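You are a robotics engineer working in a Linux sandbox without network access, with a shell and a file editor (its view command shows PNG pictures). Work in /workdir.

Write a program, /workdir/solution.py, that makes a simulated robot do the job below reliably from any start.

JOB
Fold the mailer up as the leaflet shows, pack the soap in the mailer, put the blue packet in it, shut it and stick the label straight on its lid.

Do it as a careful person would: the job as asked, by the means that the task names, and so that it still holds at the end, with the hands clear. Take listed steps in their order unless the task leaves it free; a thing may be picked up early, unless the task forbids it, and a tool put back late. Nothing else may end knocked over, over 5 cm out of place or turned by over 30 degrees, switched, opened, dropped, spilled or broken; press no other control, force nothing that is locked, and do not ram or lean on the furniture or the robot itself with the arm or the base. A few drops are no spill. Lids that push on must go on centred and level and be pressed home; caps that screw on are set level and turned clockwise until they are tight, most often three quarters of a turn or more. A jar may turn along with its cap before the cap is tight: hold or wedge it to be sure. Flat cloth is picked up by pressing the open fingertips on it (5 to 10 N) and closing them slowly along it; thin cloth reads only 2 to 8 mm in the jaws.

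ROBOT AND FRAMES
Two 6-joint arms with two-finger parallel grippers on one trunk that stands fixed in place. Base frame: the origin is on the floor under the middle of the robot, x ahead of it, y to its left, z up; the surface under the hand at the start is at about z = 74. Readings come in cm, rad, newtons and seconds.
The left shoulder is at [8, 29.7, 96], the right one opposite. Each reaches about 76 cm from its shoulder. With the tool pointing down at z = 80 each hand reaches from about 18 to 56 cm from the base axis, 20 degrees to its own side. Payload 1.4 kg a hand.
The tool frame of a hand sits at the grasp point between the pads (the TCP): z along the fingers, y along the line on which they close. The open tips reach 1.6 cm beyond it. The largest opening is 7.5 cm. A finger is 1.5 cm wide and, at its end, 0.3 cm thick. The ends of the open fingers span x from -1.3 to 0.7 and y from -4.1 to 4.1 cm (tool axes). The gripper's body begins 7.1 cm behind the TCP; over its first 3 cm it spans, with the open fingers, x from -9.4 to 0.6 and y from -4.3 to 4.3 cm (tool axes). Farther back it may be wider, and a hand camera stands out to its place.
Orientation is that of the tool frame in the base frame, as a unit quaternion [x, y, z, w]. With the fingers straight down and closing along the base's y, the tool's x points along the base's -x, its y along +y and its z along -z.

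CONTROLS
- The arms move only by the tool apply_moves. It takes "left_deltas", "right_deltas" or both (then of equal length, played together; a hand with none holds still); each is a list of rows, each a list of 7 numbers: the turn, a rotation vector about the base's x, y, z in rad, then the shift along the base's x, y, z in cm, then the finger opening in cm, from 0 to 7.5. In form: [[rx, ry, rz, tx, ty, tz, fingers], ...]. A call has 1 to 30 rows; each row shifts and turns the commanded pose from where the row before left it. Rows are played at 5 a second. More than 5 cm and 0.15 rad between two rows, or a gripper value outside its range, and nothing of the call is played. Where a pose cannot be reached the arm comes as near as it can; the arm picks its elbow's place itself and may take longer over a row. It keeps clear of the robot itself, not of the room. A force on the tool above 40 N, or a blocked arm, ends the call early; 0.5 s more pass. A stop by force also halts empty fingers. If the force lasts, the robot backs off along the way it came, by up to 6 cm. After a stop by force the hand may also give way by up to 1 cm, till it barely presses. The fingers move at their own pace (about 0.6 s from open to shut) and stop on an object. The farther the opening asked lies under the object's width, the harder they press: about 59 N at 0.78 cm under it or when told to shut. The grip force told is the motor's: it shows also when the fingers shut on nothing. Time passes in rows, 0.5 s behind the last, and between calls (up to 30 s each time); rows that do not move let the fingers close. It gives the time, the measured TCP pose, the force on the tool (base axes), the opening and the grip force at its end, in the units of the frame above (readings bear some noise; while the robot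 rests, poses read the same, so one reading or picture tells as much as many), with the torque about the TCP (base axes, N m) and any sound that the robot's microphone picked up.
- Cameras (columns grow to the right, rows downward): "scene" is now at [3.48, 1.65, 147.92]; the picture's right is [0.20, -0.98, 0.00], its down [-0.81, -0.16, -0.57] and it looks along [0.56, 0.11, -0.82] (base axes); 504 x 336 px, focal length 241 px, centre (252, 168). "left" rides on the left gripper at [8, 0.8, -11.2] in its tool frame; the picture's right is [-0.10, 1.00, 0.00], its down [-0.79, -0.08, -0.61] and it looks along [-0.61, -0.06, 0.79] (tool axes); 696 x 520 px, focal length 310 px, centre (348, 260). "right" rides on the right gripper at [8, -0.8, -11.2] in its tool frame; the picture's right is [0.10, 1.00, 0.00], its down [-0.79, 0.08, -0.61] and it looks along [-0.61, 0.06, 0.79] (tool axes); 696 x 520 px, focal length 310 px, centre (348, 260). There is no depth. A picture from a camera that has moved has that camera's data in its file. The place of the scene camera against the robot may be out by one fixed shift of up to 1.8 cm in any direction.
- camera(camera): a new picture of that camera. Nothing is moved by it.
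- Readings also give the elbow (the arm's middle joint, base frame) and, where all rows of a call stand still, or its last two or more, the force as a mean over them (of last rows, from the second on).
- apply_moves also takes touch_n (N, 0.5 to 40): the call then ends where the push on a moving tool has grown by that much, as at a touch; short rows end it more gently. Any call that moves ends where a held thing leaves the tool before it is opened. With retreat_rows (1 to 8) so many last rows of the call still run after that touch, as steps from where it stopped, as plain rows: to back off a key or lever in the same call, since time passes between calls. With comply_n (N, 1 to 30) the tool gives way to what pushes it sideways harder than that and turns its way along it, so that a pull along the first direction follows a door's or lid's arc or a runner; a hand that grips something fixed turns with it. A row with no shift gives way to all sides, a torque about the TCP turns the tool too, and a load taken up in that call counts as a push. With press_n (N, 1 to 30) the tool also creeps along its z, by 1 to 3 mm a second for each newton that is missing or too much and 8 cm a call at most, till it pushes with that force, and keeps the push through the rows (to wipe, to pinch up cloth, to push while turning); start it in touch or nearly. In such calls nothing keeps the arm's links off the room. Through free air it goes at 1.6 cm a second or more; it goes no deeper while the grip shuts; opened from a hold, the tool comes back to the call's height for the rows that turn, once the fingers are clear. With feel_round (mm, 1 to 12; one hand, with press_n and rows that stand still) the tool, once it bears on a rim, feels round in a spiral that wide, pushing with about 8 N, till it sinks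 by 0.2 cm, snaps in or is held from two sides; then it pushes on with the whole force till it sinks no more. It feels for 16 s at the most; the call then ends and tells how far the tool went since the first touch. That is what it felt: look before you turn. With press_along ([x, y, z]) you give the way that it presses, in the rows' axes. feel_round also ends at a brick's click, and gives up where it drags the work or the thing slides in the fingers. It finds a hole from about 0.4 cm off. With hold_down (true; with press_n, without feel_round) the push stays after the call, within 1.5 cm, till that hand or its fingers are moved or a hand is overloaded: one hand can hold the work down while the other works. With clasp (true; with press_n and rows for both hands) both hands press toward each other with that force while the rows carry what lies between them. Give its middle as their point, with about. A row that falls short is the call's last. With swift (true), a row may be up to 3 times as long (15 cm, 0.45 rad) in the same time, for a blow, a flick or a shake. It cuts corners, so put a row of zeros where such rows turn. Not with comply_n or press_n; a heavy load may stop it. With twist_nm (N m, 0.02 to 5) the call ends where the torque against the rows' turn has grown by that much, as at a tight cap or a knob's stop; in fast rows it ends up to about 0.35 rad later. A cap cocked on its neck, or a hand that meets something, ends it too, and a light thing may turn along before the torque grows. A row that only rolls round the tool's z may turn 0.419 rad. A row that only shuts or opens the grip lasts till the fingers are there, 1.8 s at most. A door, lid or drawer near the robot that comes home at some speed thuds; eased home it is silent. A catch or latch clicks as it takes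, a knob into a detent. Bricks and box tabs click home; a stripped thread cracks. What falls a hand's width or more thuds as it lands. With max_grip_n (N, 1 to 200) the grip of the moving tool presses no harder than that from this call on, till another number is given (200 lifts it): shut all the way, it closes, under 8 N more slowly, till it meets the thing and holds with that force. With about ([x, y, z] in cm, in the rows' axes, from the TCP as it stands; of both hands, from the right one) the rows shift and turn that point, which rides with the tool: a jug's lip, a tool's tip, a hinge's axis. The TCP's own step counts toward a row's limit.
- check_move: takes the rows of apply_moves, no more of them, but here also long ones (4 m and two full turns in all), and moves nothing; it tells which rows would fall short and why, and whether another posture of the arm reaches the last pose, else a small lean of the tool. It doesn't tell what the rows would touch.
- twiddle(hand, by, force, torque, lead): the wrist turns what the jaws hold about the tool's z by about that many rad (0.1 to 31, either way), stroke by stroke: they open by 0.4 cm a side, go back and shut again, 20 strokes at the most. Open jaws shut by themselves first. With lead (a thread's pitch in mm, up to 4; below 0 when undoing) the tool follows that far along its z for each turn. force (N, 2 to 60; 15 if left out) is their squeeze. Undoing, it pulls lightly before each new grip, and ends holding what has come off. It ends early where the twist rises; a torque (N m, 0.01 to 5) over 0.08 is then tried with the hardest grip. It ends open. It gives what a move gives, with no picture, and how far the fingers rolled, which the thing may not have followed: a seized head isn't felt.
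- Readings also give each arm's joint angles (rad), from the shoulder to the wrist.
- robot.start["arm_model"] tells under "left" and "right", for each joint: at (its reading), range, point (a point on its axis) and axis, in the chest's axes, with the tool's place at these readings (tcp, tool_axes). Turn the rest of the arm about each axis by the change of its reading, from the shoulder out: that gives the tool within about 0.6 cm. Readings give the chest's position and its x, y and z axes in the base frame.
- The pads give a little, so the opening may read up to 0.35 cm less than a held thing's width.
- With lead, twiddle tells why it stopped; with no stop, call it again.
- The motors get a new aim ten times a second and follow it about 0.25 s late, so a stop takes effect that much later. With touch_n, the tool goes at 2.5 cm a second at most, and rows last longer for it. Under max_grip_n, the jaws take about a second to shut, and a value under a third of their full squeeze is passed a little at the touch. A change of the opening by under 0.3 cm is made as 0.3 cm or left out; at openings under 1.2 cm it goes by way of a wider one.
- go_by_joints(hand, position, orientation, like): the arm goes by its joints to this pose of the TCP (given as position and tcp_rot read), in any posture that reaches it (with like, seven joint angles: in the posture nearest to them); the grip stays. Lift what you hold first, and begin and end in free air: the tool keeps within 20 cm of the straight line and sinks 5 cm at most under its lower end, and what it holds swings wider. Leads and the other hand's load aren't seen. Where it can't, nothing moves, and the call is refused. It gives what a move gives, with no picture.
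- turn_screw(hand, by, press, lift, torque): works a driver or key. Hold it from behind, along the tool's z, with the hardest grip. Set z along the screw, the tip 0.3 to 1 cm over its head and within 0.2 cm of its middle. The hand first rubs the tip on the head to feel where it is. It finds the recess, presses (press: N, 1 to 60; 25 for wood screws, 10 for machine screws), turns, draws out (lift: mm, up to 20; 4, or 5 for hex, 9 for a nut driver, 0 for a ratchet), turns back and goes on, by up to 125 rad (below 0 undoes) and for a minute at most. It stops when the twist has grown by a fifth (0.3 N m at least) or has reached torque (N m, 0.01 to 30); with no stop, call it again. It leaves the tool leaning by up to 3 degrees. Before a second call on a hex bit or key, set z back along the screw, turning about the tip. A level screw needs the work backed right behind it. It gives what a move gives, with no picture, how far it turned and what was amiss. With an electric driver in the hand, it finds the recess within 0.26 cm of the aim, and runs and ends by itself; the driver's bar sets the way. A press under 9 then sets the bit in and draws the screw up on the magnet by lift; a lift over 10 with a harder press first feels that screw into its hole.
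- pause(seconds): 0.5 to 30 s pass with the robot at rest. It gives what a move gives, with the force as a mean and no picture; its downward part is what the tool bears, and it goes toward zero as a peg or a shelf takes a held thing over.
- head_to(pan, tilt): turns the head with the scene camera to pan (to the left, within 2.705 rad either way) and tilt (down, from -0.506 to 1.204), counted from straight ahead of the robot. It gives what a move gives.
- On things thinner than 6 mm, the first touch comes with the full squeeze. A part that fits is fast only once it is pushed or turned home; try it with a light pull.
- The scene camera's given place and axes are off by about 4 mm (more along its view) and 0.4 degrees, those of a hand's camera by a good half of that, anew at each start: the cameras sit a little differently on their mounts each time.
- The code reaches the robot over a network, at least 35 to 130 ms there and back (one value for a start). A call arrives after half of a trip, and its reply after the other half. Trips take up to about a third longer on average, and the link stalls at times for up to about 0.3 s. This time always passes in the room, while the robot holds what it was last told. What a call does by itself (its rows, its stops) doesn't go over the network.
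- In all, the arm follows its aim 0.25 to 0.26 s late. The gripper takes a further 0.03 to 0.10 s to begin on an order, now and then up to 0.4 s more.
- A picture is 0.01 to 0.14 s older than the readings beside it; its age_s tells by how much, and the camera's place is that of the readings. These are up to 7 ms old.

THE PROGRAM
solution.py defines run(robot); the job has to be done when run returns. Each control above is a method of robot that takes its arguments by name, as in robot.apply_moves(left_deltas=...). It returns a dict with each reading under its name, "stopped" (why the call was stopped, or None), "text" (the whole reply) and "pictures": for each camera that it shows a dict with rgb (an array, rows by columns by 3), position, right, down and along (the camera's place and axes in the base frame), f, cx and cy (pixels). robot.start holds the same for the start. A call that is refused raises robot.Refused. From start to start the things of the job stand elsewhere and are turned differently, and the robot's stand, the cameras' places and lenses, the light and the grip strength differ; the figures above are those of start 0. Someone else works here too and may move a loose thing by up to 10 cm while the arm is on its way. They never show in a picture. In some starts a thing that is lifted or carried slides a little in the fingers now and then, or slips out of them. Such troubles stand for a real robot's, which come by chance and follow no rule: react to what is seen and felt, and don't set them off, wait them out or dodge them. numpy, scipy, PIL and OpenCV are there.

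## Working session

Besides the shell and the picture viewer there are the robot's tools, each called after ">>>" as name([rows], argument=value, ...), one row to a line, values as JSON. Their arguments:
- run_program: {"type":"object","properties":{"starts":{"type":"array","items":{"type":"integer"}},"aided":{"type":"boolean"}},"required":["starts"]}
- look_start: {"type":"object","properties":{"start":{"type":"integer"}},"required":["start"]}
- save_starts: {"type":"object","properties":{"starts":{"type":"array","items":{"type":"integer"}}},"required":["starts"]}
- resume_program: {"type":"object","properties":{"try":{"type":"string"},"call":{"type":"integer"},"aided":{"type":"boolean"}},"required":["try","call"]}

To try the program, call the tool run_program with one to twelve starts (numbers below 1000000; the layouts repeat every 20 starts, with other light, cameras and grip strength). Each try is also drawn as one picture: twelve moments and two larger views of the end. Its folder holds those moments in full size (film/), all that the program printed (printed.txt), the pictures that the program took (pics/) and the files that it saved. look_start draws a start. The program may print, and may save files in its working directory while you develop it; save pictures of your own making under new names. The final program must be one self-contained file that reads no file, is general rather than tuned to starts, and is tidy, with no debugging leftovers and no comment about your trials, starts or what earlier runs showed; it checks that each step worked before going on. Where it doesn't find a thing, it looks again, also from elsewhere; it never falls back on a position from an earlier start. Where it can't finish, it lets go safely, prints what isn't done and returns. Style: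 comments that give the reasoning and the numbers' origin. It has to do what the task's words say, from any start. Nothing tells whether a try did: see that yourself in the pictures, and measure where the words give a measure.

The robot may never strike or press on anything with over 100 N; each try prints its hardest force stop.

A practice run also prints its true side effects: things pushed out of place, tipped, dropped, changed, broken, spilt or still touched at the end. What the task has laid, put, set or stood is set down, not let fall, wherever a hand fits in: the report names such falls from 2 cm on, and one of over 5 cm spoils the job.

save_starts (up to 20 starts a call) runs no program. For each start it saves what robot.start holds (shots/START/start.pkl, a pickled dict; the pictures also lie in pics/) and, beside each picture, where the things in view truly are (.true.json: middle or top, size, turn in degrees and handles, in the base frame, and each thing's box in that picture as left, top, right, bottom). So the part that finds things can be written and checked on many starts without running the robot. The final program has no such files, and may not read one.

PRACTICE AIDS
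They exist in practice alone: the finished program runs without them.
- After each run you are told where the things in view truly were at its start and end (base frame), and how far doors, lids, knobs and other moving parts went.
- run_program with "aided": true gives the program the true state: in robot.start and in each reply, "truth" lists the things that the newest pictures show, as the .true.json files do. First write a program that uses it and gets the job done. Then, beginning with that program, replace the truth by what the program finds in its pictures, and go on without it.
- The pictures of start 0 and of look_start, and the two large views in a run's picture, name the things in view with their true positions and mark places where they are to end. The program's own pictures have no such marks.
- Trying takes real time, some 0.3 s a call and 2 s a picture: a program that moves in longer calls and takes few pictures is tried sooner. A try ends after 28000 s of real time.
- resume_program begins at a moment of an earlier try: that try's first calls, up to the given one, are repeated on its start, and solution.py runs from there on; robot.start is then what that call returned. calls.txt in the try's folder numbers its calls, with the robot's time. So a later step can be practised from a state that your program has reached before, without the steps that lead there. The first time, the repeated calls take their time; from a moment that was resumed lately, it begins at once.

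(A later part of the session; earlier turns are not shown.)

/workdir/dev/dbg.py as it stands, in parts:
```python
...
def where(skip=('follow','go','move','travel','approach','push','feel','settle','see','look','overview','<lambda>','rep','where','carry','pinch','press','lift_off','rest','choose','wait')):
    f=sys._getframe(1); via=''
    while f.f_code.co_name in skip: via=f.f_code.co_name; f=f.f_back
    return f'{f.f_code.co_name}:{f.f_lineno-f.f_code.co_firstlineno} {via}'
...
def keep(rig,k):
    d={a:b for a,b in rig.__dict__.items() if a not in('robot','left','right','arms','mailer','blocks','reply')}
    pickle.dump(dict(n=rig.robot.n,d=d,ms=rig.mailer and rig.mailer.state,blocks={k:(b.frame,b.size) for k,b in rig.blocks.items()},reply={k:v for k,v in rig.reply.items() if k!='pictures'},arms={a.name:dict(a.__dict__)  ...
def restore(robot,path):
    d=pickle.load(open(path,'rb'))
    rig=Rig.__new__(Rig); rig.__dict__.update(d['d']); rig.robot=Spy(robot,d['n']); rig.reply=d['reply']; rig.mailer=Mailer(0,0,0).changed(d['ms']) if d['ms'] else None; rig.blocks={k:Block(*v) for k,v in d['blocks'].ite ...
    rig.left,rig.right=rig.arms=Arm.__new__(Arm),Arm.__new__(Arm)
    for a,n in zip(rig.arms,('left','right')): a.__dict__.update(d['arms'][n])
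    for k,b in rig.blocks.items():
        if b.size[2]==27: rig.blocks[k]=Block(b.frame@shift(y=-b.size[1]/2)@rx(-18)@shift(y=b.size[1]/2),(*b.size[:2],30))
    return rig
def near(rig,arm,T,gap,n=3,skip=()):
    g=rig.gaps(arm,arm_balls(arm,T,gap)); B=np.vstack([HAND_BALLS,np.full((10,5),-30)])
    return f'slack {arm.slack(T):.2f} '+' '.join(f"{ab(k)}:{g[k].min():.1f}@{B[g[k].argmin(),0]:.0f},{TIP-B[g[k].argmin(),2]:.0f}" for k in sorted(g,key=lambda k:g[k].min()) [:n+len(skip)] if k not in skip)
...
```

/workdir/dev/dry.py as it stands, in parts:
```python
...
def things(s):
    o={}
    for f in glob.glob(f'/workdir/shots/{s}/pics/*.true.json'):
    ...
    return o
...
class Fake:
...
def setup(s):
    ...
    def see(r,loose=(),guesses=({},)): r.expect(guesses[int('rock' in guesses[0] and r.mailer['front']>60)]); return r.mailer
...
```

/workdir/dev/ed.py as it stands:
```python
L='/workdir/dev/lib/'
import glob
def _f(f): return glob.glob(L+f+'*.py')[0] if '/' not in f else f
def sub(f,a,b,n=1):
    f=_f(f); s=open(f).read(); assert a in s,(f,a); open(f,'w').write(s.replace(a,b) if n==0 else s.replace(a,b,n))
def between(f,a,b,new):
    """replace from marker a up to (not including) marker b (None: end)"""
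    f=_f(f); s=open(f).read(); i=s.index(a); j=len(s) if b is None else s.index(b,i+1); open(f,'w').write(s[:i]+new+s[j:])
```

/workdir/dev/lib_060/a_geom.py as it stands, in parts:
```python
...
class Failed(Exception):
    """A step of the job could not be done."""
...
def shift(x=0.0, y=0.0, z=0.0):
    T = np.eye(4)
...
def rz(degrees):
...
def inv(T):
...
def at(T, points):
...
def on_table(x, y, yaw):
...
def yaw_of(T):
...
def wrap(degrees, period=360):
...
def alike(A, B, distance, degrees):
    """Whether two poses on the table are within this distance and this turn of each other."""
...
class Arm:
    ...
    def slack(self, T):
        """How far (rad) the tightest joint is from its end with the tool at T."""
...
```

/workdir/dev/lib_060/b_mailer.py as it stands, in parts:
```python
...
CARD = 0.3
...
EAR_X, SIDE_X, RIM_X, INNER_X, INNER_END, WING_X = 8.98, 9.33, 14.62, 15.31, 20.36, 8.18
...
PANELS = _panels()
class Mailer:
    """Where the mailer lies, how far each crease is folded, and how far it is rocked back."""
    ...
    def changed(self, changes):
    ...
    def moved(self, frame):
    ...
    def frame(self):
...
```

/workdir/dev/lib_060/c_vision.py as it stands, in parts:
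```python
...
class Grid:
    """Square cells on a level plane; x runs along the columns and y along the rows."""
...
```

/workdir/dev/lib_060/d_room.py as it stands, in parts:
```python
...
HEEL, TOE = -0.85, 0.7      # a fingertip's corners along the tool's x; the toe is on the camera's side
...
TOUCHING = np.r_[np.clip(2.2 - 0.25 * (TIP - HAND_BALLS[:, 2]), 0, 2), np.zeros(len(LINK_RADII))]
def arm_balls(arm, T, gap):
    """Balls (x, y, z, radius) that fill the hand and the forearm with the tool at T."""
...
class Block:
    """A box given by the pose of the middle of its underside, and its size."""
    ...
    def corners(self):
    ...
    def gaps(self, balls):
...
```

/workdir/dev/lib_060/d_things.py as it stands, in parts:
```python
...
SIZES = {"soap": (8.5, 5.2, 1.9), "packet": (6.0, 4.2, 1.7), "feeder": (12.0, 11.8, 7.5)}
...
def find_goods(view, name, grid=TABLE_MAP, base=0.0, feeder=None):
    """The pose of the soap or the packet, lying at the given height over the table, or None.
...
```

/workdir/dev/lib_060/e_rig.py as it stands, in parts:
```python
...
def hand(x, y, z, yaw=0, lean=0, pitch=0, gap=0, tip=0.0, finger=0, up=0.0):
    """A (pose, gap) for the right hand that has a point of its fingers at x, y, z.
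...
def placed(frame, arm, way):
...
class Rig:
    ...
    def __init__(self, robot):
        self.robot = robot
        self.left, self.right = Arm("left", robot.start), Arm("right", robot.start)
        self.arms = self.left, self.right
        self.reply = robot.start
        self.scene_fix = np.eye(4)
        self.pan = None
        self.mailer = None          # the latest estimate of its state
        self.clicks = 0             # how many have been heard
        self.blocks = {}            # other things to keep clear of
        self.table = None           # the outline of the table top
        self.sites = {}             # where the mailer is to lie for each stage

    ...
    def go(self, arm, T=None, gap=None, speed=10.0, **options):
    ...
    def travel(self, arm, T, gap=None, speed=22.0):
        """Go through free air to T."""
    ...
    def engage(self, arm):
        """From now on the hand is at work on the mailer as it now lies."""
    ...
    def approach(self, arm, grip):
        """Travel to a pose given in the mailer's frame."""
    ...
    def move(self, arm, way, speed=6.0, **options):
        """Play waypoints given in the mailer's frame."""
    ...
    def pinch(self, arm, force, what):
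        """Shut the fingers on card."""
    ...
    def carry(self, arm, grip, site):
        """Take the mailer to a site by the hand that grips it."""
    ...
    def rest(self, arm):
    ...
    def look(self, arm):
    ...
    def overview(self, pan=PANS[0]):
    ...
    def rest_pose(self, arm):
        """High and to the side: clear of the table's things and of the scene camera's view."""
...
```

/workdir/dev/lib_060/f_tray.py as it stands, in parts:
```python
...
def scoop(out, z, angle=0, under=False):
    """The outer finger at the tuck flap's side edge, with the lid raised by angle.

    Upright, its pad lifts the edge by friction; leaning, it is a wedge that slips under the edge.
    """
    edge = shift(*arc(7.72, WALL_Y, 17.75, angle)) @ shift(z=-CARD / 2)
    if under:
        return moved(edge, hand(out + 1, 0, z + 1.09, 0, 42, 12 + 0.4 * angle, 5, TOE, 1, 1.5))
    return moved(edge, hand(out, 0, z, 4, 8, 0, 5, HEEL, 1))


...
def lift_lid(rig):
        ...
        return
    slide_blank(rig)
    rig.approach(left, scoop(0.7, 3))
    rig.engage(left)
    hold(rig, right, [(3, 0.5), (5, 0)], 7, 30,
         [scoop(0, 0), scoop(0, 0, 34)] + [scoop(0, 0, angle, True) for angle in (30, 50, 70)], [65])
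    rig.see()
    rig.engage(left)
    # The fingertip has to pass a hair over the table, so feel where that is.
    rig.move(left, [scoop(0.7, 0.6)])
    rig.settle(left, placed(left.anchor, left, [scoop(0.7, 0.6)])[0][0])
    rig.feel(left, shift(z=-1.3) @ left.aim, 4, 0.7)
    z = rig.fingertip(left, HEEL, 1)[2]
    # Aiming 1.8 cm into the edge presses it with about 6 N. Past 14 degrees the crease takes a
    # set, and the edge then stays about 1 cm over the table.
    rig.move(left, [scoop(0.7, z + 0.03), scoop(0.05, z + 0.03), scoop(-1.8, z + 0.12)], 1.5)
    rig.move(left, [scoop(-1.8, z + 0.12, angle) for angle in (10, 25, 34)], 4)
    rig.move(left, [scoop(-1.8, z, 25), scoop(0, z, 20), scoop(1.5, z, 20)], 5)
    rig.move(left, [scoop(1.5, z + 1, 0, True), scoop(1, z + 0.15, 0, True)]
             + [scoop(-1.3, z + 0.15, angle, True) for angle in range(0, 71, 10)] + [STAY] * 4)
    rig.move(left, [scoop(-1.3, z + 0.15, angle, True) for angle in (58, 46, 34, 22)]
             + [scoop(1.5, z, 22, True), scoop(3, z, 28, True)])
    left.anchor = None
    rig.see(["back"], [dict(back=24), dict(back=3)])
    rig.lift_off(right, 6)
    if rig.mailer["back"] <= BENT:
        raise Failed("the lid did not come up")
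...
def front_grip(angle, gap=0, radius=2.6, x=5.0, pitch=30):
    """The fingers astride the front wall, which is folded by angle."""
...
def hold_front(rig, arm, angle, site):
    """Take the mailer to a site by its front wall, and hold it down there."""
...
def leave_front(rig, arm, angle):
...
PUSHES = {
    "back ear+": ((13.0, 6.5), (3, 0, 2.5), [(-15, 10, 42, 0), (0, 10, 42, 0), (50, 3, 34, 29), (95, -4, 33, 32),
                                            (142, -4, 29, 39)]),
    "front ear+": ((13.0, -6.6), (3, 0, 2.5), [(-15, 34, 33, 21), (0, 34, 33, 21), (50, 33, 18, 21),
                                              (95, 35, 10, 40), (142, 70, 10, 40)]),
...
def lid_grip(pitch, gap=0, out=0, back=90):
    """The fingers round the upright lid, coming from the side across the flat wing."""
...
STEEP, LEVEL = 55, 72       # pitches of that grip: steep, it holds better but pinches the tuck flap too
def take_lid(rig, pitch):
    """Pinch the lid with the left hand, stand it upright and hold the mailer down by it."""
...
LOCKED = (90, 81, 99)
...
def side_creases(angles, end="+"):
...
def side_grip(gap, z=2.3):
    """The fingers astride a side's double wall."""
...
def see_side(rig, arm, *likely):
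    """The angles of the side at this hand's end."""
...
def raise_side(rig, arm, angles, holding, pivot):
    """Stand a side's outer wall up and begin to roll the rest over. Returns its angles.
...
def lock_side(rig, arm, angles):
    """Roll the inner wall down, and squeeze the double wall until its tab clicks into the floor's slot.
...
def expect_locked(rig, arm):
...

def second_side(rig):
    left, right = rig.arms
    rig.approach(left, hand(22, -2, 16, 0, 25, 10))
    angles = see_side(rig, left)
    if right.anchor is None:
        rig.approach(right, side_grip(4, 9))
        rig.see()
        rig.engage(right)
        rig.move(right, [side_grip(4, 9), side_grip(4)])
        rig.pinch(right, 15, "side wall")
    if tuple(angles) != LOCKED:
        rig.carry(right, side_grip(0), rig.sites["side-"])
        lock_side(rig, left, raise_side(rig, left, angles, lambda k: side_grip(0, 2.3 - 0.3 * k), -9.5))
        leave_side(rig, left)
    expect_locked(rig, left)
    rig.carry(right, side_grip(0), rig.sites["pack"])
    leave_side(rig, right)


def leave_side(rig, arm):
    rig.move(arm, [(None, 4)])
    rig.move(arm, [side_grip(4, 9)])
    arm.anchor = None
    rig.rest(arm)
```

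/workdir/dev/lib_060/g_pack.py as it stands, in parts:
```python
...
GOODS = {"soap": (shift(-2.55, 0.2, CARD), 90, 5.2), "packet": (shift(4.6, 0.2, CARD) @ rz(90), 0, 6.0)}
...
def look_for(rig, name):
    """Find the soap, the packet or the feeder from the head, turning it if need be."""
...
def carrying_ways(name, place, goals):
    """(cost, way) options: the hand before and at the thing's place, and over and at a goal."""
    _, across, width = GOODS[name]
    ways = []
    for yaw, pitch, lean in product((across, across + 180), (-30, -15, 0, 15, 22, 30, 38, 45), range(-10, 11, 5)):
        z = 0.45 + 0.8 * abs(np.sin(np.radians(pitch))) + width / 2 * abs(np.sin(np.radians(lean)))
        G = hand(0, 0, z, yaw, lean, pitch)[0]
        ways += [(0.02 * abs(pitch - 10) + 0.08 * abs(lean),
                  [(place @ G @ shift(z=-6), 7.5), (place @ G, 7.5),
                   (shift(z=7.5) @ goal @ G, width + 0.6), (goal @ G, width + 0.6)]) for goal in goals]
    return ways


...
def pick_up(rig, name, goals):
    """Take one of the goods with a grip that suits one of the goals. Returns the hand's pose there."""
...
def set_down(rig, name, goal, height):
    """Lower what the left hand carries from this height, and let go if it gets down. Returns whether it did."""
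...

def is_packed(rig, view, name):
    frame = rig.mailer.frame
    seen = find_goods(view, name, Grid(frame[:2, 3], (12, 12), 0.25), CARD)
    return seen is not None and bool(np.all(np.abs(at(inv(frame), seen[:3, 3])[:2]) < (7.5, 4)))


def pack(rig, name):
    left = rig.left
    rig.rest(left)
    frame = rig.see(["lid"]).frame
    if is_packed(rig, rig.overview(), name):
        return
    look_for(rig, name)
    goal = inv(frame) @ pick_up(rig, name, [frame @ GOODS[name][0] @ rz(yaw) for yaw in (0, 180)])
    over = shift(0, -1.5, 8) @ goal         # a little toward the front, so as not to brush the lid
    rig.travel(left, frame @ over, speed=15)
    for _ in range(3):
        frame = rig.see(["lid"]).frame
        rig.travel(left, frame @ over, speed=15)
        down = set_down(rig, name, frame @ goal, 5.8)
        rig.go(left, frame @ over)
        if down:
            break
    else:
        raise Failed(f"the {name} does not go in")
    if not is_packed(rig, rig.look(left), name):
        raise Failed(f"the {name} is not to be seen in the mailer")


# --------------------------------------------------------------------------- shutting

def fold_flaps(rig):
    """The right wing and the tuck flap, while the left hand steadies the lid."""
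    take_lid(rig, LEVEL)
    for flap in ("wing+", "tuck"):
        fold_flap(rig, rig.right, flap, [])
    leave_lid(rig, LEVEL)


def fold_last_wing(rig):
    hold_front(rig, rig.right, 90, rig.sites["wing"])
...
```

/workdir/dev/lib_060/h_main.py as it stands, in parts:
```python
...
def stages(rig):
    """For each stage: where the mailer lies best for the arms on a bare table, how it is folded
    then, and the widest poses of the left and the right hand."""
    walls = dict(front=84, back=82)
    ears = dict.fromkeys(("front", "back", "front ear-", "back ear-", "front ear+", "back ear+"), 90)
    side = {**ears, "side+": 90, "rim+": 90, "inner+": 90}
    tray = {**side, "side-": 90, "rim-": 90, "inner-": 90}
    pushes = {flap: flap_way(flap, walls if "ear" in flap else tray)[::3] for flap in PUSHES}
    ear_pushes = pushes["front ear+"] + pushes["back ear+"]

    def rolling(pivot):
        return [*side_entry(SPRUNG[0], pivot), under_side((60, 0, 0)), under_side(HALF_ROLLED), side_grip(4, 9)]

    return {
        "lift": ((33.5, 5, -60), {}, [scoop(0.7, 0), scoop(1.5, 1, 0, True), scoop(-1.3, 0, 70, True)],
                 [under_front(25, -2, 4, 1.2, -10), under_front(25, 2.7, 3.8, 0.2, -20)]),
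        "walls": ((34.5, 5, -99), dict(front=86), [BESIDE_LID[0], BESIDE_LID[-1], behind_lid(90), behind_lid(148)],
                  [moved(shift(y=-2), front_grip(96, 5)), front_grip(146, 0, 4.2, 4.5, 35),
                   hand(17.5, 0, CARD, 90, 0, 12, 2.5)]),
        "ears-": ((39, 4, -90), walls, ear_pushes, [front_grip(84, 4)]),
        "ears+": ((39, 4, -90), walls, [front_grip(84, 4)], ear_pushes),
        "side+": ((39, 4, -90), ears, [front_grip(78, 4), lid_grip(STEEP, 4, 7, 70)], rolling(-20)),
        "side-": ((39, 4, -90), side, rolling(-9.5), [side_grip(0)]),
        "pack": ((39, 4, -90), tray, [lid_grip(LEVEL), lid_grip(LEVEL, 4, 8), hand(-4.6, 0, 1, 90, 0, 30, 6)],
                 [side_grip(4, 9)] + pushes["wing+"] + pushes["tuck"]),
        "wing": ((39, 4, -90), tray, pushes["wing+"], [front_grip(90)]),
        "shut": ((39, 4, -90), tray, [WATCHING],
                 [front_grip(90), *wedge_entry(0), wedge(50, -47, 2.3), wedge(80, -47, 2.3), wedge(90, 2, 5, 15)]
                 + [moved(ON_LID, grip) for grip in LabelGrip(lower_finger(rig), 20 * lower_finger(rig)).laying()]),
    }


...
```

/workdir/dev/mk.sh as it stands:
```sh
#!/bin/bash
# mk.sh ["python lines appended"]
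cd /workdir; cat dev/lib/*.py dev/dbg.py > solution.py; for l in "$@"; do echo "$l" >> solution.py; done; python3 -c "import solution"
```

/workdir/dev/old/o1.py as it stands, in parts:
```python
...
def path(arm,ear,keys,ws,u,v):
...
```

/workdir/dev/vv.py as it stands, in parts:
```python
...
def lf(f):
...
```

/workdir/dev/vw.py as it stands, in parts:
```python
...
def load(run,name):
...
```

```bash
cd /workdir; diff -r dev/lib dev/lib_060 && echo same; cat dev/lib/a_geom.py dev/lib/b_mailer.py; nproc
```

```text
same
import re
from functools import cached_property
from itertools import product

import cv2
import numpy as np
from scipy.ndimage import map_coordinates
from scipy.optimize import least_squares
from scipy.spatial.distance import cdist
from scipy.spatial.transform import Rotation

TABLE = 74.0            # height of the table top; the calibration absorbs what it is off by
UP = np.array([0.0, 0.0, 1.0])


class Failed(Exception):
    """A step of the job could not be done."""


# --------------------------------------------------------------------------- geometry
# Poses are 4 x 4 matrices, lengths are in cm and angles in degrees (joints: rad).

def shift(x=0.0, y=0.0, z=0.0):
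    T = np.eye(4)
    T[:3, 3] = x, y, z
    return T


def turn(axis, degrees):
    """A turn about coordinate axis 0, 1 or 2."""
    c, s = np.cos(np.radians(degrees)), np.sin(np.radians(degrees))
    i, j = (axis + 1) % 3, (axis + 2) % 3
    T = np.eye(4)
    T[i, i], T[i, j], T[j, i], T[j, j] = c, -s, s, c
    return T


def rx(degrees):
    return turn(0, degrees)


def ry(degrees):
    return turn(1, degrees)


def rz(degrees):
    return turn(2, degrees)


def pose(rotation, position):
    T = shift(*position)
    T[:3, :3] = rotation
    return T


def twist(v):
    """The pose given by a shift and a rotation vector in degrees."""
    return pose(cv2.Rodrigues(np.radians(np.asarray(v[3:6], float)))[0], v[:3])


def inv(T):
    return pose(T[:3, :3].T, -T[:3, :3].T @ T[:3, 3])


def at(T, points):
    return np.asarray(points, float) @ T[:3, :3].T + T[:3, 3]


def step_between(A, B):
    """Shift and rotation vector (rad) from pose A to pose B, in the outer axes."""
    return B[:3, 3] - A[:3, 3], Rotation.from_matrix(B[:3, :3] @ A[:3, :3].T).as_rotvec()


def blend(A, B, t):
    d, w = step_between(A, B)
    return pose(cv2.Rodrigues(w * t)[0] @ A[:3, :3], A[:3, 3] + d * t)


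def on_table(x, y, yaw):
    return shift(x, y, TABLE) @ rz(yaw)


def yaw_of(T):
    return np.degrees(np.arctan2(T[1, 0], T[0, 0]))


def wrap(degrees, period=360):
    return (degrees + period / 2) % period - period / 2


def alike(A, B, distance, degrees):
    """Whether two poses on the table are within this distance and this turn of each other."""
    return np.linalg.norm(A[:2, 3] - B[:2, 3]) < distance and abs(yaw_of(inv(A) @ B)) < degrees


def as_balls(points):
    """Points as balls (x, y, z, radius) of no size."""
    return np.c_[points, np.zeros(len(points))]


def unit(v):
    v = np.asarray(v, float)
    return v / np.maximum(np.linalg.norm(v, axis=-1, keepdims=True), 1e-9)


DOWN = ry(180)          # fingers down, hand camera toward the robot
TIP = 1.6               # the fingertips' reach beyond the TCP
FINGERTIP = TIP * UP
NO_LOAD = np.zeros((0, 3))


# --------------------------------------------------------------------------- the arms

class Arm:
    """Kinematics of one arm, and the difference between its readings and the truth.

    The link lengths and joint ranges are those of robot.start["arm_model"].
    """

    UPPER, FORE, FORE_BEND, WRIST = 26.4, 25.224, 0.2402, 7.4
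    HAND = np.array([4.4, 0.0, 16.63])
    LOW = np.array([-2.583, -1.536, 0.36, -1.536, 0.035, -2.059])    # elbow: short of straight
    HIGH = np.array([3.019, 2.059, 3.054, 1.536, 3.107, 2.059])
    # Likely size of each error: six joint zeros (degrees), the foot's place (cm), and the
    # camera's shift (cm) and turn (degrees) on its mount.
    SPREAD = np.array([1.2, 0.4, 0.5, 3, 3, 3, 1.0, 1.0, 0.4, 0.3, 0.3, 0.5, 0.2, 0.2, 0.2])
    SAG = np.radians(0.4)   # the wrist gives about this much under a level hand's weight

    def __init__(self, name, start):
        self.name = name
        self.side = 1 if name == "left" else -1
        self.foot = np.array([6.0, 30.0 * self.side, 96.0])
        self.error = np.zeros(15)
        self.end = "-" if name == "left" else "+"       # the end of the mailer on its side
        self.anchor = None                      # while it is at work: the frame that it works in
        self.load = NO_LOAD                     # the corners of what it carries, in the tool's frame
        self.take_reading(start)
        self.command = self.reading.copy()      # the commanded pose, as the robot counts it
        self.gap_command = min(self.gap, 7.5)
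        self.mount = inv(self.reading) @ camera_pose(start["pictures"][name])

    def take_reading(self, reply):
        rotation = Rotation.from_quat(reply[self.name + "_tcp_rot"]).as_matrix()
        self.reading = pose(rotation, reply[self.name + "_position"])
        self.force = np.array(reply[self.name + "_ft_force"], float)
        self.gap = float(reply[self.name + "_finger_gap"])

    def frames(self, q):
        """Poses of the shoulder, elbow, the two wrist joints and the TCP."""
        d = np.degrees(q)
        bend = np.degrees(self.FORE_BEND)
        shoulder = shift(*self.foot) @ rz(-self.side * d[0]) @ shift(x=2.0)
        elbow = shoulder @ ry(d[1]) @ shift(z=self.UPPER)
        wrist = elbow @ ry(d[2] - bend) @ shift(z=self.FORE)
        knuckle = wrist @ ry(d[3] + bend) @ shift(z=self.WRIST)
        tcp = knuckle @ rx(self.side * (90 - d[4])) @ rz(-self.side * d[5]) @ shift(*self.HAND)
        return shoulder, elbow, wrist, knuckle, tcp

    def joints(self, T):
        """Inverse kinematics, elbow up. Beyond reach, the elbow angle falls out of range."""
        R = T[:3, :3]
        knuckle = T[:3, 3] - R @ self.HAND - self.foot
        yaw = np.arctan2(knuckle[1], knuckle[0])
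        out = np.array([np.cos(yaw), np.sin(yaw), 0.0])
        pitch = (np.arctan2(R[:, 2] @ out, R[2, 2]) + 0.5) % (2 * np.pi) - 0.5
        swing = np.arcsin(np.clip(R[1, 2] * out[0] - R[0, 2] * out[1], -1, 1))
        axis = np.cos(pitch) * out - np.sin(pitch) * UP
        roll = np.arctan2(R[:, 1] @ axis, R[:, 0] @ axis)
        r = knuckle @ out - 2.0 - self.WRIST * np.sin(pitch)
        h = knuckle[2] - self.WRIST * np.cos(pitch)
        c = (r * r + h * h - self.UPPER ** 2 - self.FORE ** 2) / (2 * self.UPPER * self.FORE)
        bend = np.arccos(np.clip(c, -1, 1)) - max(c - 1, 0)
        lift = np.arctan2(r, h) - np.arctan2(self.FORE * np.sin(bend),
                                             self.UPPER + self.FORE * np.cos(bend))
        elbow = bend + self.FORE_BEND
        return np.array([-self.side * yaw, lift, elbow, pitch - lift - elbow,
                         np.pi / 2 + self.side * swing, self.side * roll])

    def joint_errors(self, q, error):
        pitch = q[1] + q[2] + q[3]
        sag = [0, 0, 0, np.sin(pitch), -0.5 * np.cos(pitch) * np.cos(q[4]), 0]
        return np.radians(error[:6]) + self.SAG * np.array(sag)

    def to_true(self, reading, error=None):
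        error = self.error if error is None else error
        q = self.joints(reading)
        return shift(*error[6:9]) @ self.frames(q + self.joint_errors(q, error))[-1]

    def motor_joints(self, T):
        """The joint readings at which the tool truly has pose T."""
        q = self.joints(shift(*-self.error[6:9]) @ T)
        return q - self.joint_errors(q, self.error)

    def to_reading(self, T):
        return self.frames(self.motor_joints(T))[-1]

    def camera_at(self, reading, error=None):
        error = self.error if error is None else error
        return self.to_true(reading, error) @ self.mount @ twist(error[9:])

    def slack(self, T):
        """How far (rad) the tightest joint is from its end with the tool at T."""
        q = self.motor_joints(T)
        return min((q - self.LOW).min(), (self.HIGH - q).min())

    @property
    def here(self):
        return self.to_true(self.reading)

    @property
    def aim(self):
        return self.to_true(self.command)


def camera_pose(picture):
    return pose(np.array([picture["right"], picture["down"], picture["along"]]).T,
                picture["position"])


# --------------------------------------------------------------------------- the mailer
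# Mailer frame: origin on the table under the middle of the floor panel, x along its length,
# y toward the lid. The outlines were measured on a top view of the flat blank.

CARD = 0.3
WALL_Y, LID_Y, TUCK_Y, TUCK_END = 5.15, 10.45, 20.42, 25.05
EAR_X, SIDE_X, RIM_X, INNER_X, INNER_END, WING_X = 8.98, 9.33, 14.62, 15.31, 20.36, 8.18


def _panels():
    """name -> (parent, hinge frame whose x is the crease, outline on the flat blank)."""
    def both(half):
        return half + [(-x, y) for x, y in half[::-1]]

    def hinge(x, y, yaw):
        return shift(x, y, CARD / 2) @ rz(yaw)

    panels = {
        "floor": (None, None, both([(SIDE_X, -WALL_Y), (SIDE_X, WALL_Y)])),
        "front": ("floor", hinge(0, -WALL_Y, 180),
                  both([(0.5, -9.45), (1.05, -10.4), (EAR_X, -10.4), (EAR_X, -WALL_Y)])),
        "back": ("floor", hinge(0, WALL_Y, 0), both([(EAR_X, WALL_Y), (EAR_X, LID_Y)])),
        "lid": ("back", hinge(0, LID_Y, 0), both([(WING_X, LID_Y), (WING_X, TUCK_Y)])),
        "tuck": ("lid", hinge(0, TUCK_Y, 0),
                 both([(7.75, TUCK_Y), (7.7, 23.47), (7.05, 24.46), (6.09, TUCK_END)])),
    }
    ear = [(EAR_X, 5.42), (13.4, 5.42), (13.7, 5.75), (13.7, 8.63), (11.2, 10.08), (EAR_X, 10.23)]
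    wing = [(WING_X, 10.65), (9.56, 11.04), (11.06, 12.44), (12.57, 14.82), (12.57, 18.19),
            (WING_X, 19.74)]
    for s, tag in ((1, "+"), (-1, "-")):
        for name, parent, x, outline in (
                ("front ear", "front", EAR_X, [(x, -y) for x, y in ear[::-1]]),
                ("back ear", "back", EAR_X, ear),
                ("wing", "lid", WING_X, wing),
                ("side", "floor", SIDE_X, [(SIDE_X, -5.3), (RIM_X, -5.3), (RIM_X, 5.3), (SIDE_X, 5.3)]),
                ("rim", "side" + tag, RIM_X,
                 [(RIM_X, -4.9), (INNER_X, -4.87), (INNER_X, 4.87), (RIM_X, 4.9)]),
                ("inner", "rim" + tag, INNER_X,
                 [(INNER_X, -4.87), (INNER_END, -4.59), (INNER_END, 4.59), (INNER_X, 4.87)])):
            panels[name + tag] = (parent, hinge(s * x, 0, -90 * s),
                                  [(s * u, v) for u, v in outline][::s])
    return {name: (parent, frame, np.array(outline))
            for name, (parent, frame, outline) in panels.items()}


PANELS = _panels()


class Mailer:
    """Where the mailer lies, how far each crease is folded, and how far it is rocked back."""

    def __init__(self, x, y, yaw):
        self.state = dict.fromkeys(PANELS, 0.0)
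        self.state.update(x=x, y=y, yaw=yaw, rock=0.0)

    def __getitem__(self, key):
        return self.state[key]

    def changed(self, changes):
        other = Mailer(0, 0, 0)
        other.state = {**self.state, **changes}
        return other

    def moved(self, frame):
        return self.changed(dict(x=frame[0, 3], y=frame[1, 3], yaw=yaw_of(frame)))

    @property
    def frame(self):
        return on_table(self["x"], self["y"], self["yaw"])

    def placements(self):
        """For each panel, the pose that takes flat-blank coordinates to the room."""
        placed = {}
        for name, (parent, hinge, _) in PANELS.items():
            if parent is None:
                placed[name] = self.frame @ shift(y=WALL_Y) @ rx(-max(self["rock"], 0)) @ shift(y=-WALL_Y)
            elif self[name]:
                placed[name] = placed[parent] @ hinge @ rx(self[name]) @ inv(hinge)
            else:
                placed[name] = placed[parent]
        return placed

    def balls(self):
        """Points along all its edges."""
        points = np.vstack([at(T, np.vstack([EDGE_SAMPLES[name][0][::4], facing(PANELS[name][2], T, T)]))
                            for name, T in self.placements().items()])
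        return as_balls(points)


def folded(angles):
    """The panels' placements in the mailer's own frame, with the given creases folded."""
    return {name: shift(z=-TABLE) @ T for name, T in Mailer(0, 0, 0).changed(angles).placements().items()}


2
```

```bash
cd /workdir; cat > /tmp/e1.py <<'EOF'
import sys; sys.path.insert(0,'/workdir/dev')
from ed import *
sub('g_','''(-30, -15, 0, 15, 22, 30, 38, 45), range(-10, 11, 5)):
        z = 0.45 + 0.8 * abs(np.sin(np.radians(pitch))) + width / 2 * abs(np.sin(np.radians(lean)))
''','''(-30, -15, 0, 15, 22, 30, 38, 45), (-3, 0, 3)):
        # The lowest corner of the open fingers stays 0.35 cm over the table.
        z = 0.35 + np.abs(np.sin(np.radians([pitch, lean]))) @ [0.8, 3.75]
''')
between('f_','def second_side(rig):','def leave_side','''def hold_side(rig):
    """Have the right hand pinch the locked right side, by which it can carry the mailer."""
    right = rig.right
    if right.anchor is None:
        rig.approach(right, side_grip(4, 9))
        rig.see()
        rig.engage(right)
        rig.move(right, [side_grip(4, 9), side_grip(4)])
        rig.pinch(right, 15, "side wall")


def second_side(rig):
    left, right = rig.arms
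    rig.approach(left, hand(22, -2, 16, 0, 25, 10))
    angles = see_side(rig, left)
    hold_side(rig)
    if tuple(angles) != LOCKED:
        rig.carry(right, side_grip(0), rig.sites["side-"])
        lock_side(rig, left, raise_side(rig, left, angles, lambda k: side_grip(0, 2.3 - 0.3 * k), -9.5))
        leave_side(rig, left)
    expect_locked(rig, left)
    rig.carry(right, side_grip(0), rig.sites["pack"])
    leave_side(rig, right)


''')
EOF
python3 /tmp/e1.py; dev/mk.sh; cat > /tmp/t1.py <<'EOF'
import sys; sys.path.insert(0,'/workdir/dev')
from dry import *
rig=setup(0); rig.blocks={}
ears = dict.fromkeys(("front", "back", "front ear-", "back ear-", "front ear+", "back ear+"), 90)
tray={**ears,**side_creases(LOCKED),**side_creases(LOCKED,'-')}
arm=rig.left
others=arm_balls(rig.right,rig.rest_pose(rig.right),0)
for site in [(39,4,-90),(39,4,-75),(39,4,-60),(39,4,-50),(39,8,-60),(37,8,-60),(37,4,-70),(35,4,-80),(39,10,-70),(39,10,-50)]:
    m=Mailer(*site).changed(tray); F=m.frame; o=[]
    for name in GOODS:
        res={}
        for cost,way in carrying_ways(name,on_table(30,30,0),[F@GOODS[name][0]@rz(y) for y in (0,180)]):
            room=(2,'')
            for T,g in way[2:]:
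                room=min(room,(10*arm.slack(T)-.8,'slack'))
                for k,gap in rig.gaps(arm,arm_balls(arm,T,g),m,others).items():
                    room=min(room,((gap+TOUCHING if k in PANELS or k=='table' else gap).min(),k))
            G=inv(F)@way[3][0]
            key=int(round(yaw_of(G)/90)*90)
            res[key]=max(res.get(key,(-9,)),(round(room[0]-cost,1),round(room[0],1),room[1],round(cost,2)))
        o.append(f'{name} '+str({k:v for k,v in res.items() if v[0]>-2}).replace('np.float64',''))
    r=rig.right; print(site,near(rig,r,*placed(F,r,[side_grip(0)])[0],2,PANELS),*o,sep='\n    ')
EOF
python3 /tmp/t1.py
```

```text
(39, 4, -90)
    slack 1.10 table:2.1@1,0 trunk:3.6@9,14
    soap {0: ((-1.5), (-0.7), 'wing-', 0.8), 180: ((-1.6), (-0.9), 'tuck', 0.7), -180: ((-1.4), (-0.5), 'lid', 0.94)}
    packet {180: ((-0.4), (-0.0), 'lid', 0.44)}
(39, 4, -75)
    slack 1.14 table:2.1@1,0 trunk:6.5@9,14
    soap {180: ((-1.4), (-0.9), 'wing+', 0.5), -180: ((-0.9), (-0.1), 'wing+', 0.74)}
    packet {180: ((-0.3), (-0.0), 'lid', 0.34), -180: ((-1.9), (-1.6), 'tuck', 0.34)}
(39, 4, -60)
    slack 1.23 table:2.1@1,0 trunk:10.1@9,14
    soap {180: ((-0.2), (0.3), 'tuck', 0.48), -180: ((-0.4), (0.3), 'lid', 0.74)}
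    packet {180: ((-0.3), (-0.0), 'lid', 0.34), -180: ((-1.1), (-0.7), 'lid', 0.34)}
(39, 4, -50)
    slack 1.29 table:2.1@1,0 trunk:12.9@9,14
    soap {180: ((-0.0), (0.4), 'lid', 0.44), -180: ((-0.7), (0.0), 'slack', 0.74)}
    packet {180: ((-0.3), (-0.0), 'lid', 0.34), -180: ((-1.1), (-0.7), 'lid', 0.34)}
(39, 8, -60)
    slack 1.26 table:2.1@1,0 trunk:10.1@9,14
    soap {180: ((-0.6), (-0.2), 'tuck', 0.48), -180: ((-0.4), (0.3), 'lid', 0.74)}
    packet {180: ((-0.3), (-0.0), 'lid', 0.34), -180: ((-1.3), (-1.0), 'tuck', 0.34)}
(37, 8, -60)
    slack 1.29 table:2.1@1,0 trunk:8.1@9,14
    soap {180: ((-0.5), (0.1), 'tuck', 0.64), -180: ((-0.4), (0.3), 'lid', 0.74)}
    packet {180: ((-0.3), (-0.0), 'lid', 0.34), -180: ((-1.2), (-0.9), 'tuck', 0.34)}
(37, 4, -70)
    slack 1.09 table:2.1@1,0 trunk:5.6@9,14
    soap {180: ((-1.0), (-0.4), 'tuck', 0.64), -180: ((-0.4), (0.3), 'lid', 0.74)}
    packet {180: ((-0.3), (-0.0), 'lid', 0.34), -180: ((-1.5), (-1.2), 'tuck', 0.34)}
(35, 4, -80)
    slack 0.98 trunk:1.4@9,14 table:2.1@1,0
    soap {180: ((-1.5), (-1.0), 'wing+', 0.5), -180: ((-0.9), (-0.2), 'wing+', 0.74)}
    packet {180: ((-0.3), (-0.0), 'lid', 0.34), -180: ((-1.5), (-0.8), 'slack', 0.74)}
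(39, 10, -70)
    slack 1.22 table:2.1@1,0 trunk:7.6@9,14
    soap {180: ((-1.5), (-1.0), 'wing+', 0.5), -180: ((-0.9), (-0.2), 'wing+', 0.74)}
    packet {180: ((-0.3), (-0.0), 'lid', 0.34), -180: ((-1.1), (-0.3), 'slack', 0.74)}
(39, 10, -50)
    slack 1.16 table:2.1@1,0 trunk:12.9@9,14
    soap {180: ((0.0), (0.4), 'tuck', 0.34), -180: ((-0.4), (0.3), 'lid', 0.74)}
    packet {180: ((-0.3), (-0.0), 'lid', 0.34), -180: ((-1.1), (-0.7), 'lid', 0.34)}
```

```bash
cd /workdir; cat > /tmp/t2.py <<'EOF'
import sys; sys.path.insert(0,'/workdir/dev')
from vv import *
for d in sorted(glob.glob('/workdir/runs/060_*')):
    fs=sorted(glob.glob(d+'/view_*left.pkl'),key=lambda f:int(f.split('_')[-2])); o=[]
    for f in fs:
        w=pickle.load(open(f,'rb'))['where']
        if w.startswith('pack:') and 'see' not in w:
            v=lf(f); t=v.truth
            if 'x' not in t: continue
            F=on_table(t['x'],t['y'],t['yaw'])
            for n,k in(('soap','soap'),('packet','blue packet')):
                if k in v.things:
                    p=inv(F)@on_table(*v.things[k]['centre'][:2],v.things[k]['yaw'])
                    if abs(p[0,3])<10 and abs(p[1,3])<6:
                        s=find_goods(v,n,Grid(v.m.frame[:2,3],(12,12),.25),CARD); s=None if s is None else inv(v.m.frame)@s
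                        o.append(f'{n} true {p[0,3]:.1f},{p[1,3]:.1f},{wrap(yaw_of(p),90):.0f} seen '+('None' if s is None else f'{s[0,3]:.1f},{s[1,3]:.1f},{wrap(yaw_of(s),90):.0f}')+f' {v.score:.2f}')
    print(d[-2:],*o,sep=' | ')
EOF
python3 /tmp/t2.py; grep -h -i -E 'slid|slip' runs/060_*/log.txt | cut -c1-150 | sort | uniq -c | sort -rn | head
```

```text
40 | soap true -1.7,0.9,6 seen -1.6,0.9,4 0.72
42
46 | soap true -2.4,0.6,0 seen -2.2,0.1,-1 0.64 | soap true -2.4,0.7,-0 seen None 0.36 | packet true 4.7,0.5,1 seen 5.0,0.2,-1 0.71
47 | soap true -2.5,0.0,0 seen -2.3,0.0,-1 0.54 | soap true -2.5,0.1,-0 seen -1.4,-1.7,-4 0.48 | packet true 4.7,-0.1,-0 seen 4.9,0.2,1 0.73
48
50 | soap true -2.7,0.1,-1 seen -2.4,0.2,-0 0.71
52
53
55 | soap true -2.2,0.3,-1 seen -2.3,0.2,-1 0.65 | soap true -2.3,0.3,-1 seen None 0.36 | packet true 4.5,0.6,2 seen 4.8,0.4,-1 0.80
57 | soap true -1.3,0.7,5 seen -1.5,0.8,5 0.67
58 | soap true -2.3,0.6,1 seen -2.3,0.4,1 0.71
59 | soap true -2.2,0.6,-1 seen -2.5,0.2,-1 0.62 | soap true -2.1,0.6,-1 seen None 0.37 | packet true 4.4,0.1,2 seen 4.7,0.0,-0 0.80
      3 !! TROUBLE 2 the blank is out of reach ['fold_front', 'lift_lid', 'slide_blank'] x=48.4 y=-17.4 yaw=-16.0
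      1 952 label_slip:9 travel L |
      1 927 label_slip:9 travel L |
      1 909 label_slip:9 travel L |
      1 906 label_slip:9 travel L |
      1 798 label_slip:9 travel L |
      1 1031 label_slip:9 travel L |
      1 !! TROUBLE 9 the packet slipped out of the fingers ['<lambda>', 'pack', 'set_down'] x=37.8 y=3.6 yaw=-89.0 back=88 be+=90 be-=90 front=88 fe+=90 fe-=9
      1 !! TROUBLE 2 the blank does not follow the hands ['fold_front', 'lift_lid', 'slide_blank'] x=28.5 y=6.3 yaw=-159.2
      1    SEE slide_blank:4 98s,99l,100r x=37.0(+0.5) y=-1.8(+0.4) yaw=-182(+0.0) mis=0.000 0s |
```

```bash
cd /workdir; cat > /tmp/e2.py <<'EOF'
import sys; sys.path.insert(0,'/workdir/dev')
from ed import *
between('g_','def is_packed(','# --------------------------------------------------------------------------- shutting','''def is_packed(rig, view, name):
    """Whether one of the goods lies in the mailer. Notes where."""
    frame = rig.mailer.frame
    seen = find_goods(view, name, Grid(frame[:2, 3], (12, 12), 0.25), CARD)
    if seen is None or np.any(np.abs(at(inv(frame), seen[:3, 3])[:2]) > (7.5, 4)):
        return False
    rig.packed[name] = Block(inv(frame) @ seen, SIZES[name])
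    return True


def free_place(rig, name):
    """Its usual place in the mailer, or else midway between what is packed and the lid's right wing."""
    place = GOODS[name][0].copy()
    for block in rig.packed.values():
        place[0, 3] = np.clip((block.corners()[:, 0].max() + WING_X - CARD) / 2, place[0, 3], place[0, 3] + 0.9)
    return place


def pack(rig, name):
    left = rig.left
    rig.rest(left)
    frame = rig.see(["lid"]).frame
    if is_packed(rig, rig.overview(), name):
        return
    look_for(rig, name)
    goal = inv(frame) @ pick_up(rig, name, [frame @ free_place(rig, name) @ rz(yaw) for yaw in (0, 180)])
    over = shift(0, -1.5, 8) @ goal         # a little toward the front, so as not to brush the lid
    rig.travel(left, frame @ over, speed=15)
    for x, y in ((0, 0), (0.5, -0.5), (0.5, 0.5)):
        frame = rig.see(["lid"]).frame
        rig.travel(left, frame @ over, speed=15)
        down = set_down(rig, name, frame @ shift(x, y) @ goal, 5.8)
        rig.go(left, frame @ over)
        if down:
            break
    else:
        raise Failed(f"the {name} does not go in")
    if not is_packed(rig, rig.look(left), name):
        raise Failed(f"the {name} is not to be seen in the mailer")


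''')
sub('e_','''        self.sites = {} ''','''        self.packed = {}            # the goods that are in the mailer, in its frame
        self.sites = {} ''')
sub('g_','''steadies the lid."""
    take_lid(rig, LEVEL)
''','''steadies the lid."""
    rig.rest(rig.left)
    if not alike(rig.see().frame, rig.sites["flaps"], 1.5, 6):
        hold_front(rig, rig.right, 90, rig.sites["flaps"])
        leave_front(rig, rig.right, 90)
    take_lid(rig, LEVEL)
''')
sub('h_','''        "pack": ((39, 4, -90), tray, [lid_grip(LEVEL), lid_grip(LEVEL, 4, 8), hand(-4.6, 0, 1, 90, 0, 30, 6)],
                 [side_grip(4, 9)] + pushes["wing+"] + pushes["tuck"]),
''','''        "pack": ((39, 4, -52), tray, [hand(-4.6, 0, z, 90, 0, 22, 6) for z in (1, 9)],
                 [side_grip(0), side_grip(4, 9), front_grip(90, 5)]),
        "flaps": ((39, 4, -90), tray, [lid_grip(LEVEL), lid_grip(LEVEL, 4, 8)],
                  [front_grip(90)] + pushes["wing+"] + pushes["tuck"]),
''')
EOF
python3 /tmp/e2.py; grep -h '^X' runs/061_*/log.txt | cut -c1-200
```

```text
X base z=0.17 F1 b1:0.21,0.01 b0:0.23,-0.28 F5,1 b1:0.18,-0.30 b5:0.17,-0.28 b12:0.19,-0.31 b12:0.22,-0.31 yaw-58.1
X low z=0.14 F2 b1:0.34,0.43 b1:0.32,-0.34 F5,1 b1:0.21,-0.35 b5:0.27,-0.37 b12:0.26,-0.38 b12:0.24,-0.39 yaw-58.3
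X lower z=0.17 F2 b1:0.32,0.33 b1:0.31,-0.39 F5,3 b1:0.24,-0.37 b5:0.26,-0.39 b11:0.26,-0.45 b11:0.31,-0.45 yaw-58.4
X lean3 z=0.17 F2 b1:0.34,0.15 b1:0.15,-0.38 F6,1 b1:-0.42,-1.40 b1:-2.18,-1.50 b1:-5.24,-1.53 b1:-5.24,-1.54 yaw-58.4
X lean15 z=0.24 F0 b1:0.31,0.28 b1:0.38,-0.37 F5,3 b1:0.30,-0.40 b5:0.27,-0.41 b12:0.32,-0.44 b12:0.33,-0.44 yaw-58.6
X walk- z=0.18 F2 b1:0.27,-0.03 b1:0.29,-0.46 F5,0 b2:0.32,-0.46 b6:0.38,-0.45 b11:0.31,-0.52 b11:0.31,-0.52 yaw-58.6
X walk+ z=0.17 F2 b1:0.31,0.01 b1:0.32,-0.48 F6,2 b1:0.24,-0.50 b5:0.23,-0.50 b12:0.21,-0.50 b12:0.24,-0.51 yaw-58.7
X comp z=0.16 F2 b1:0.29,0.15 b1:0.31,-0.59 F6,0 b1:0.25,-0.67 b5:0.28,-0.73 b12:0.29,-0.84 b12:0.35,-0.85 yaw-59.2
```

```bash
cd /workdir; grep -n '"flaps"' dev/lib/*.py | head -3; cat > /tmp/e3.py <<'EOF'
import sys; sys.path.insert(0,'/workdir/dev')
from ed import *
sub('f_','''    return moved(edge, hand(out, 0, z, 4, 8, 0, 5, HEEL, 1))''','''    return moved(edge, hand(out, 0, z, 4, 14, max(-angle / 2, -10), 5, HEEL, 1))''')
sub('f_','''    # Aiming 1.8 cm into the edge''','''    # Aiming 2.1 cm into the edge''')
sub('f_','''    rig.move(left, [scoop(0.7, z + 0.03), scoop(0.05, z + 0.03), scoop(-1.8, z + 0.12)], 1.5)
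    rig.move(left, [scoop(-1.8, z + 0.12, angle) for angle in (10, 25, 34)], 4)
    rig.move(left, [scoop(-1.8, z, 25), scoop(0, z, 20), scoop(1.5, z, 20)], 5)
''','''    rig.move(left, [scoop(out, z) for out in (0.7, 0.05, -2.1)], 1.5)
    rig.move(left, [scoop(-2.1, z, angle) for angle in (10, 20, 34)], 4)
    rig.move(left, [scoop(-2.1, z, 25), scoop(0, z, 20), scoop(1.5, z, 20)], 5)
''')
sub('f_','''    # The fingertip has to pass a hair over the table, so feel where that is.''','''    # The fingertip has to skim the table, so feel where that is.''')
sub('h_','''[scoop(0.7, 0), scoop(1.5, 1, 0, True),''','''[scoop(0.7, 0), scoop(0, 0, 20), scoop(1.5, 1, 0, True),''')
sub('/workdir/dev/dbg.py','''rig.__dict__.update(d['d']);''','''rig.packed={}; rig.__dict__.update(d['d']); rig.packed={k:Block(*v) for k,v in d.get('packed',{}).items()};''')
sub('/workdir/dev/dbg.py',"""'blocks','reply')}""","""'blocks','reply','packed')}""")
sub('/workdir/dev/dbg.py',"""dict(n=rig.robot.n,d=d,""","""dict(n=rig.robot.n,d=d,packed={k:(b.frame,b.size) for k,b in rig.packed.items()},""")
EOF
python3 /tmp/e3.py; dev/mk.sh; dev/lg 42 0-1 200 60 | tail -15; ls runs/060_start42/ | head -50 | tr '\n' ' '
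```

```text
dev/lib/g_pack.py:143:    if not alike(rig.see().frame, rig.sites["flaps"], 1.5, 6):
dev/lib/g_pack.py:144:        hold_front(rig, rig.right, 90, rig.sites["flaps"])
dev/lib/h_main.py:28:        "flaps": ((39, 4, -90), tray, [lid_grip(LEVEL), lid_grip(LEVEL, 4, 8)],
   FIND feeder  39s 0.5 None |
   FIND feeder  41s 0.54 None |
   FIND feeder  43s 0.53 None |
!! TROUBLE 0 the feeder is not in sight ['survey', 'look_for'] x=33.8 y=5.0 yaw=-72.1
STEP 0 finding the things call 43 t=88 real=95
   FIND feeder  82s 0.54 None |
   FIND feeder  84s 0.54 None |
   FIND feeder  86s 0.52 None |
!! TROUBLE 0 the feeder is not in sight ['survey', 'look_for'] x=33.8 y=5.0 yaw=-72.1
STEP 0 finding the things call 86 t=174 real=187
   FIND feeder  125s 0.53 None |
   FIND feeder  127s 0.52 None |
   FIND feeder  129s 0.54 None |
!! TROUBLE 0 the feeder is not in sight ['survey', 'look_for'] x=33.8 y=5.0 yaw=-72.1
GAVE UP
calls.txt film film.png keep_0.pkl keep_0b.pkl keep_0c.pkl log.txt pics printed.txt solution.py view_003_scene.pkl view_006_left.pkl view_008_left.pkl view_010_left.pkl view_012_left.pkl view_015_left.pkl view_017_left.pkl view_019_left.pkl view_023_right.pkl view_025_right.pkl view_027_right.pkl view_029_right.pkl view_031_right.pkl view_033_right.pkl view_035_right.pkl view_037_scene.pkl view_038_scene.pkl view_039_scene.pkl view_041_scene.pkl view_043_scene.pkl view_046_scene.pkl view_049_left.pkl view_051_left.pkl view_053_left.pkl view_055_left.pkl view_058_left.pkl view_060_left.pkl view_062_left.pkl view_066_right.pkl view_068_right.pkl view_070_right.pkl view_072_right.pkl view_074_right.pkl view_076_right.pkl view_078_right.pkl view_080_scene.pkl view_081_scene.pkl view_082_scene.pkl view_084_scene.pkl view_086_scene.pkl 
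```

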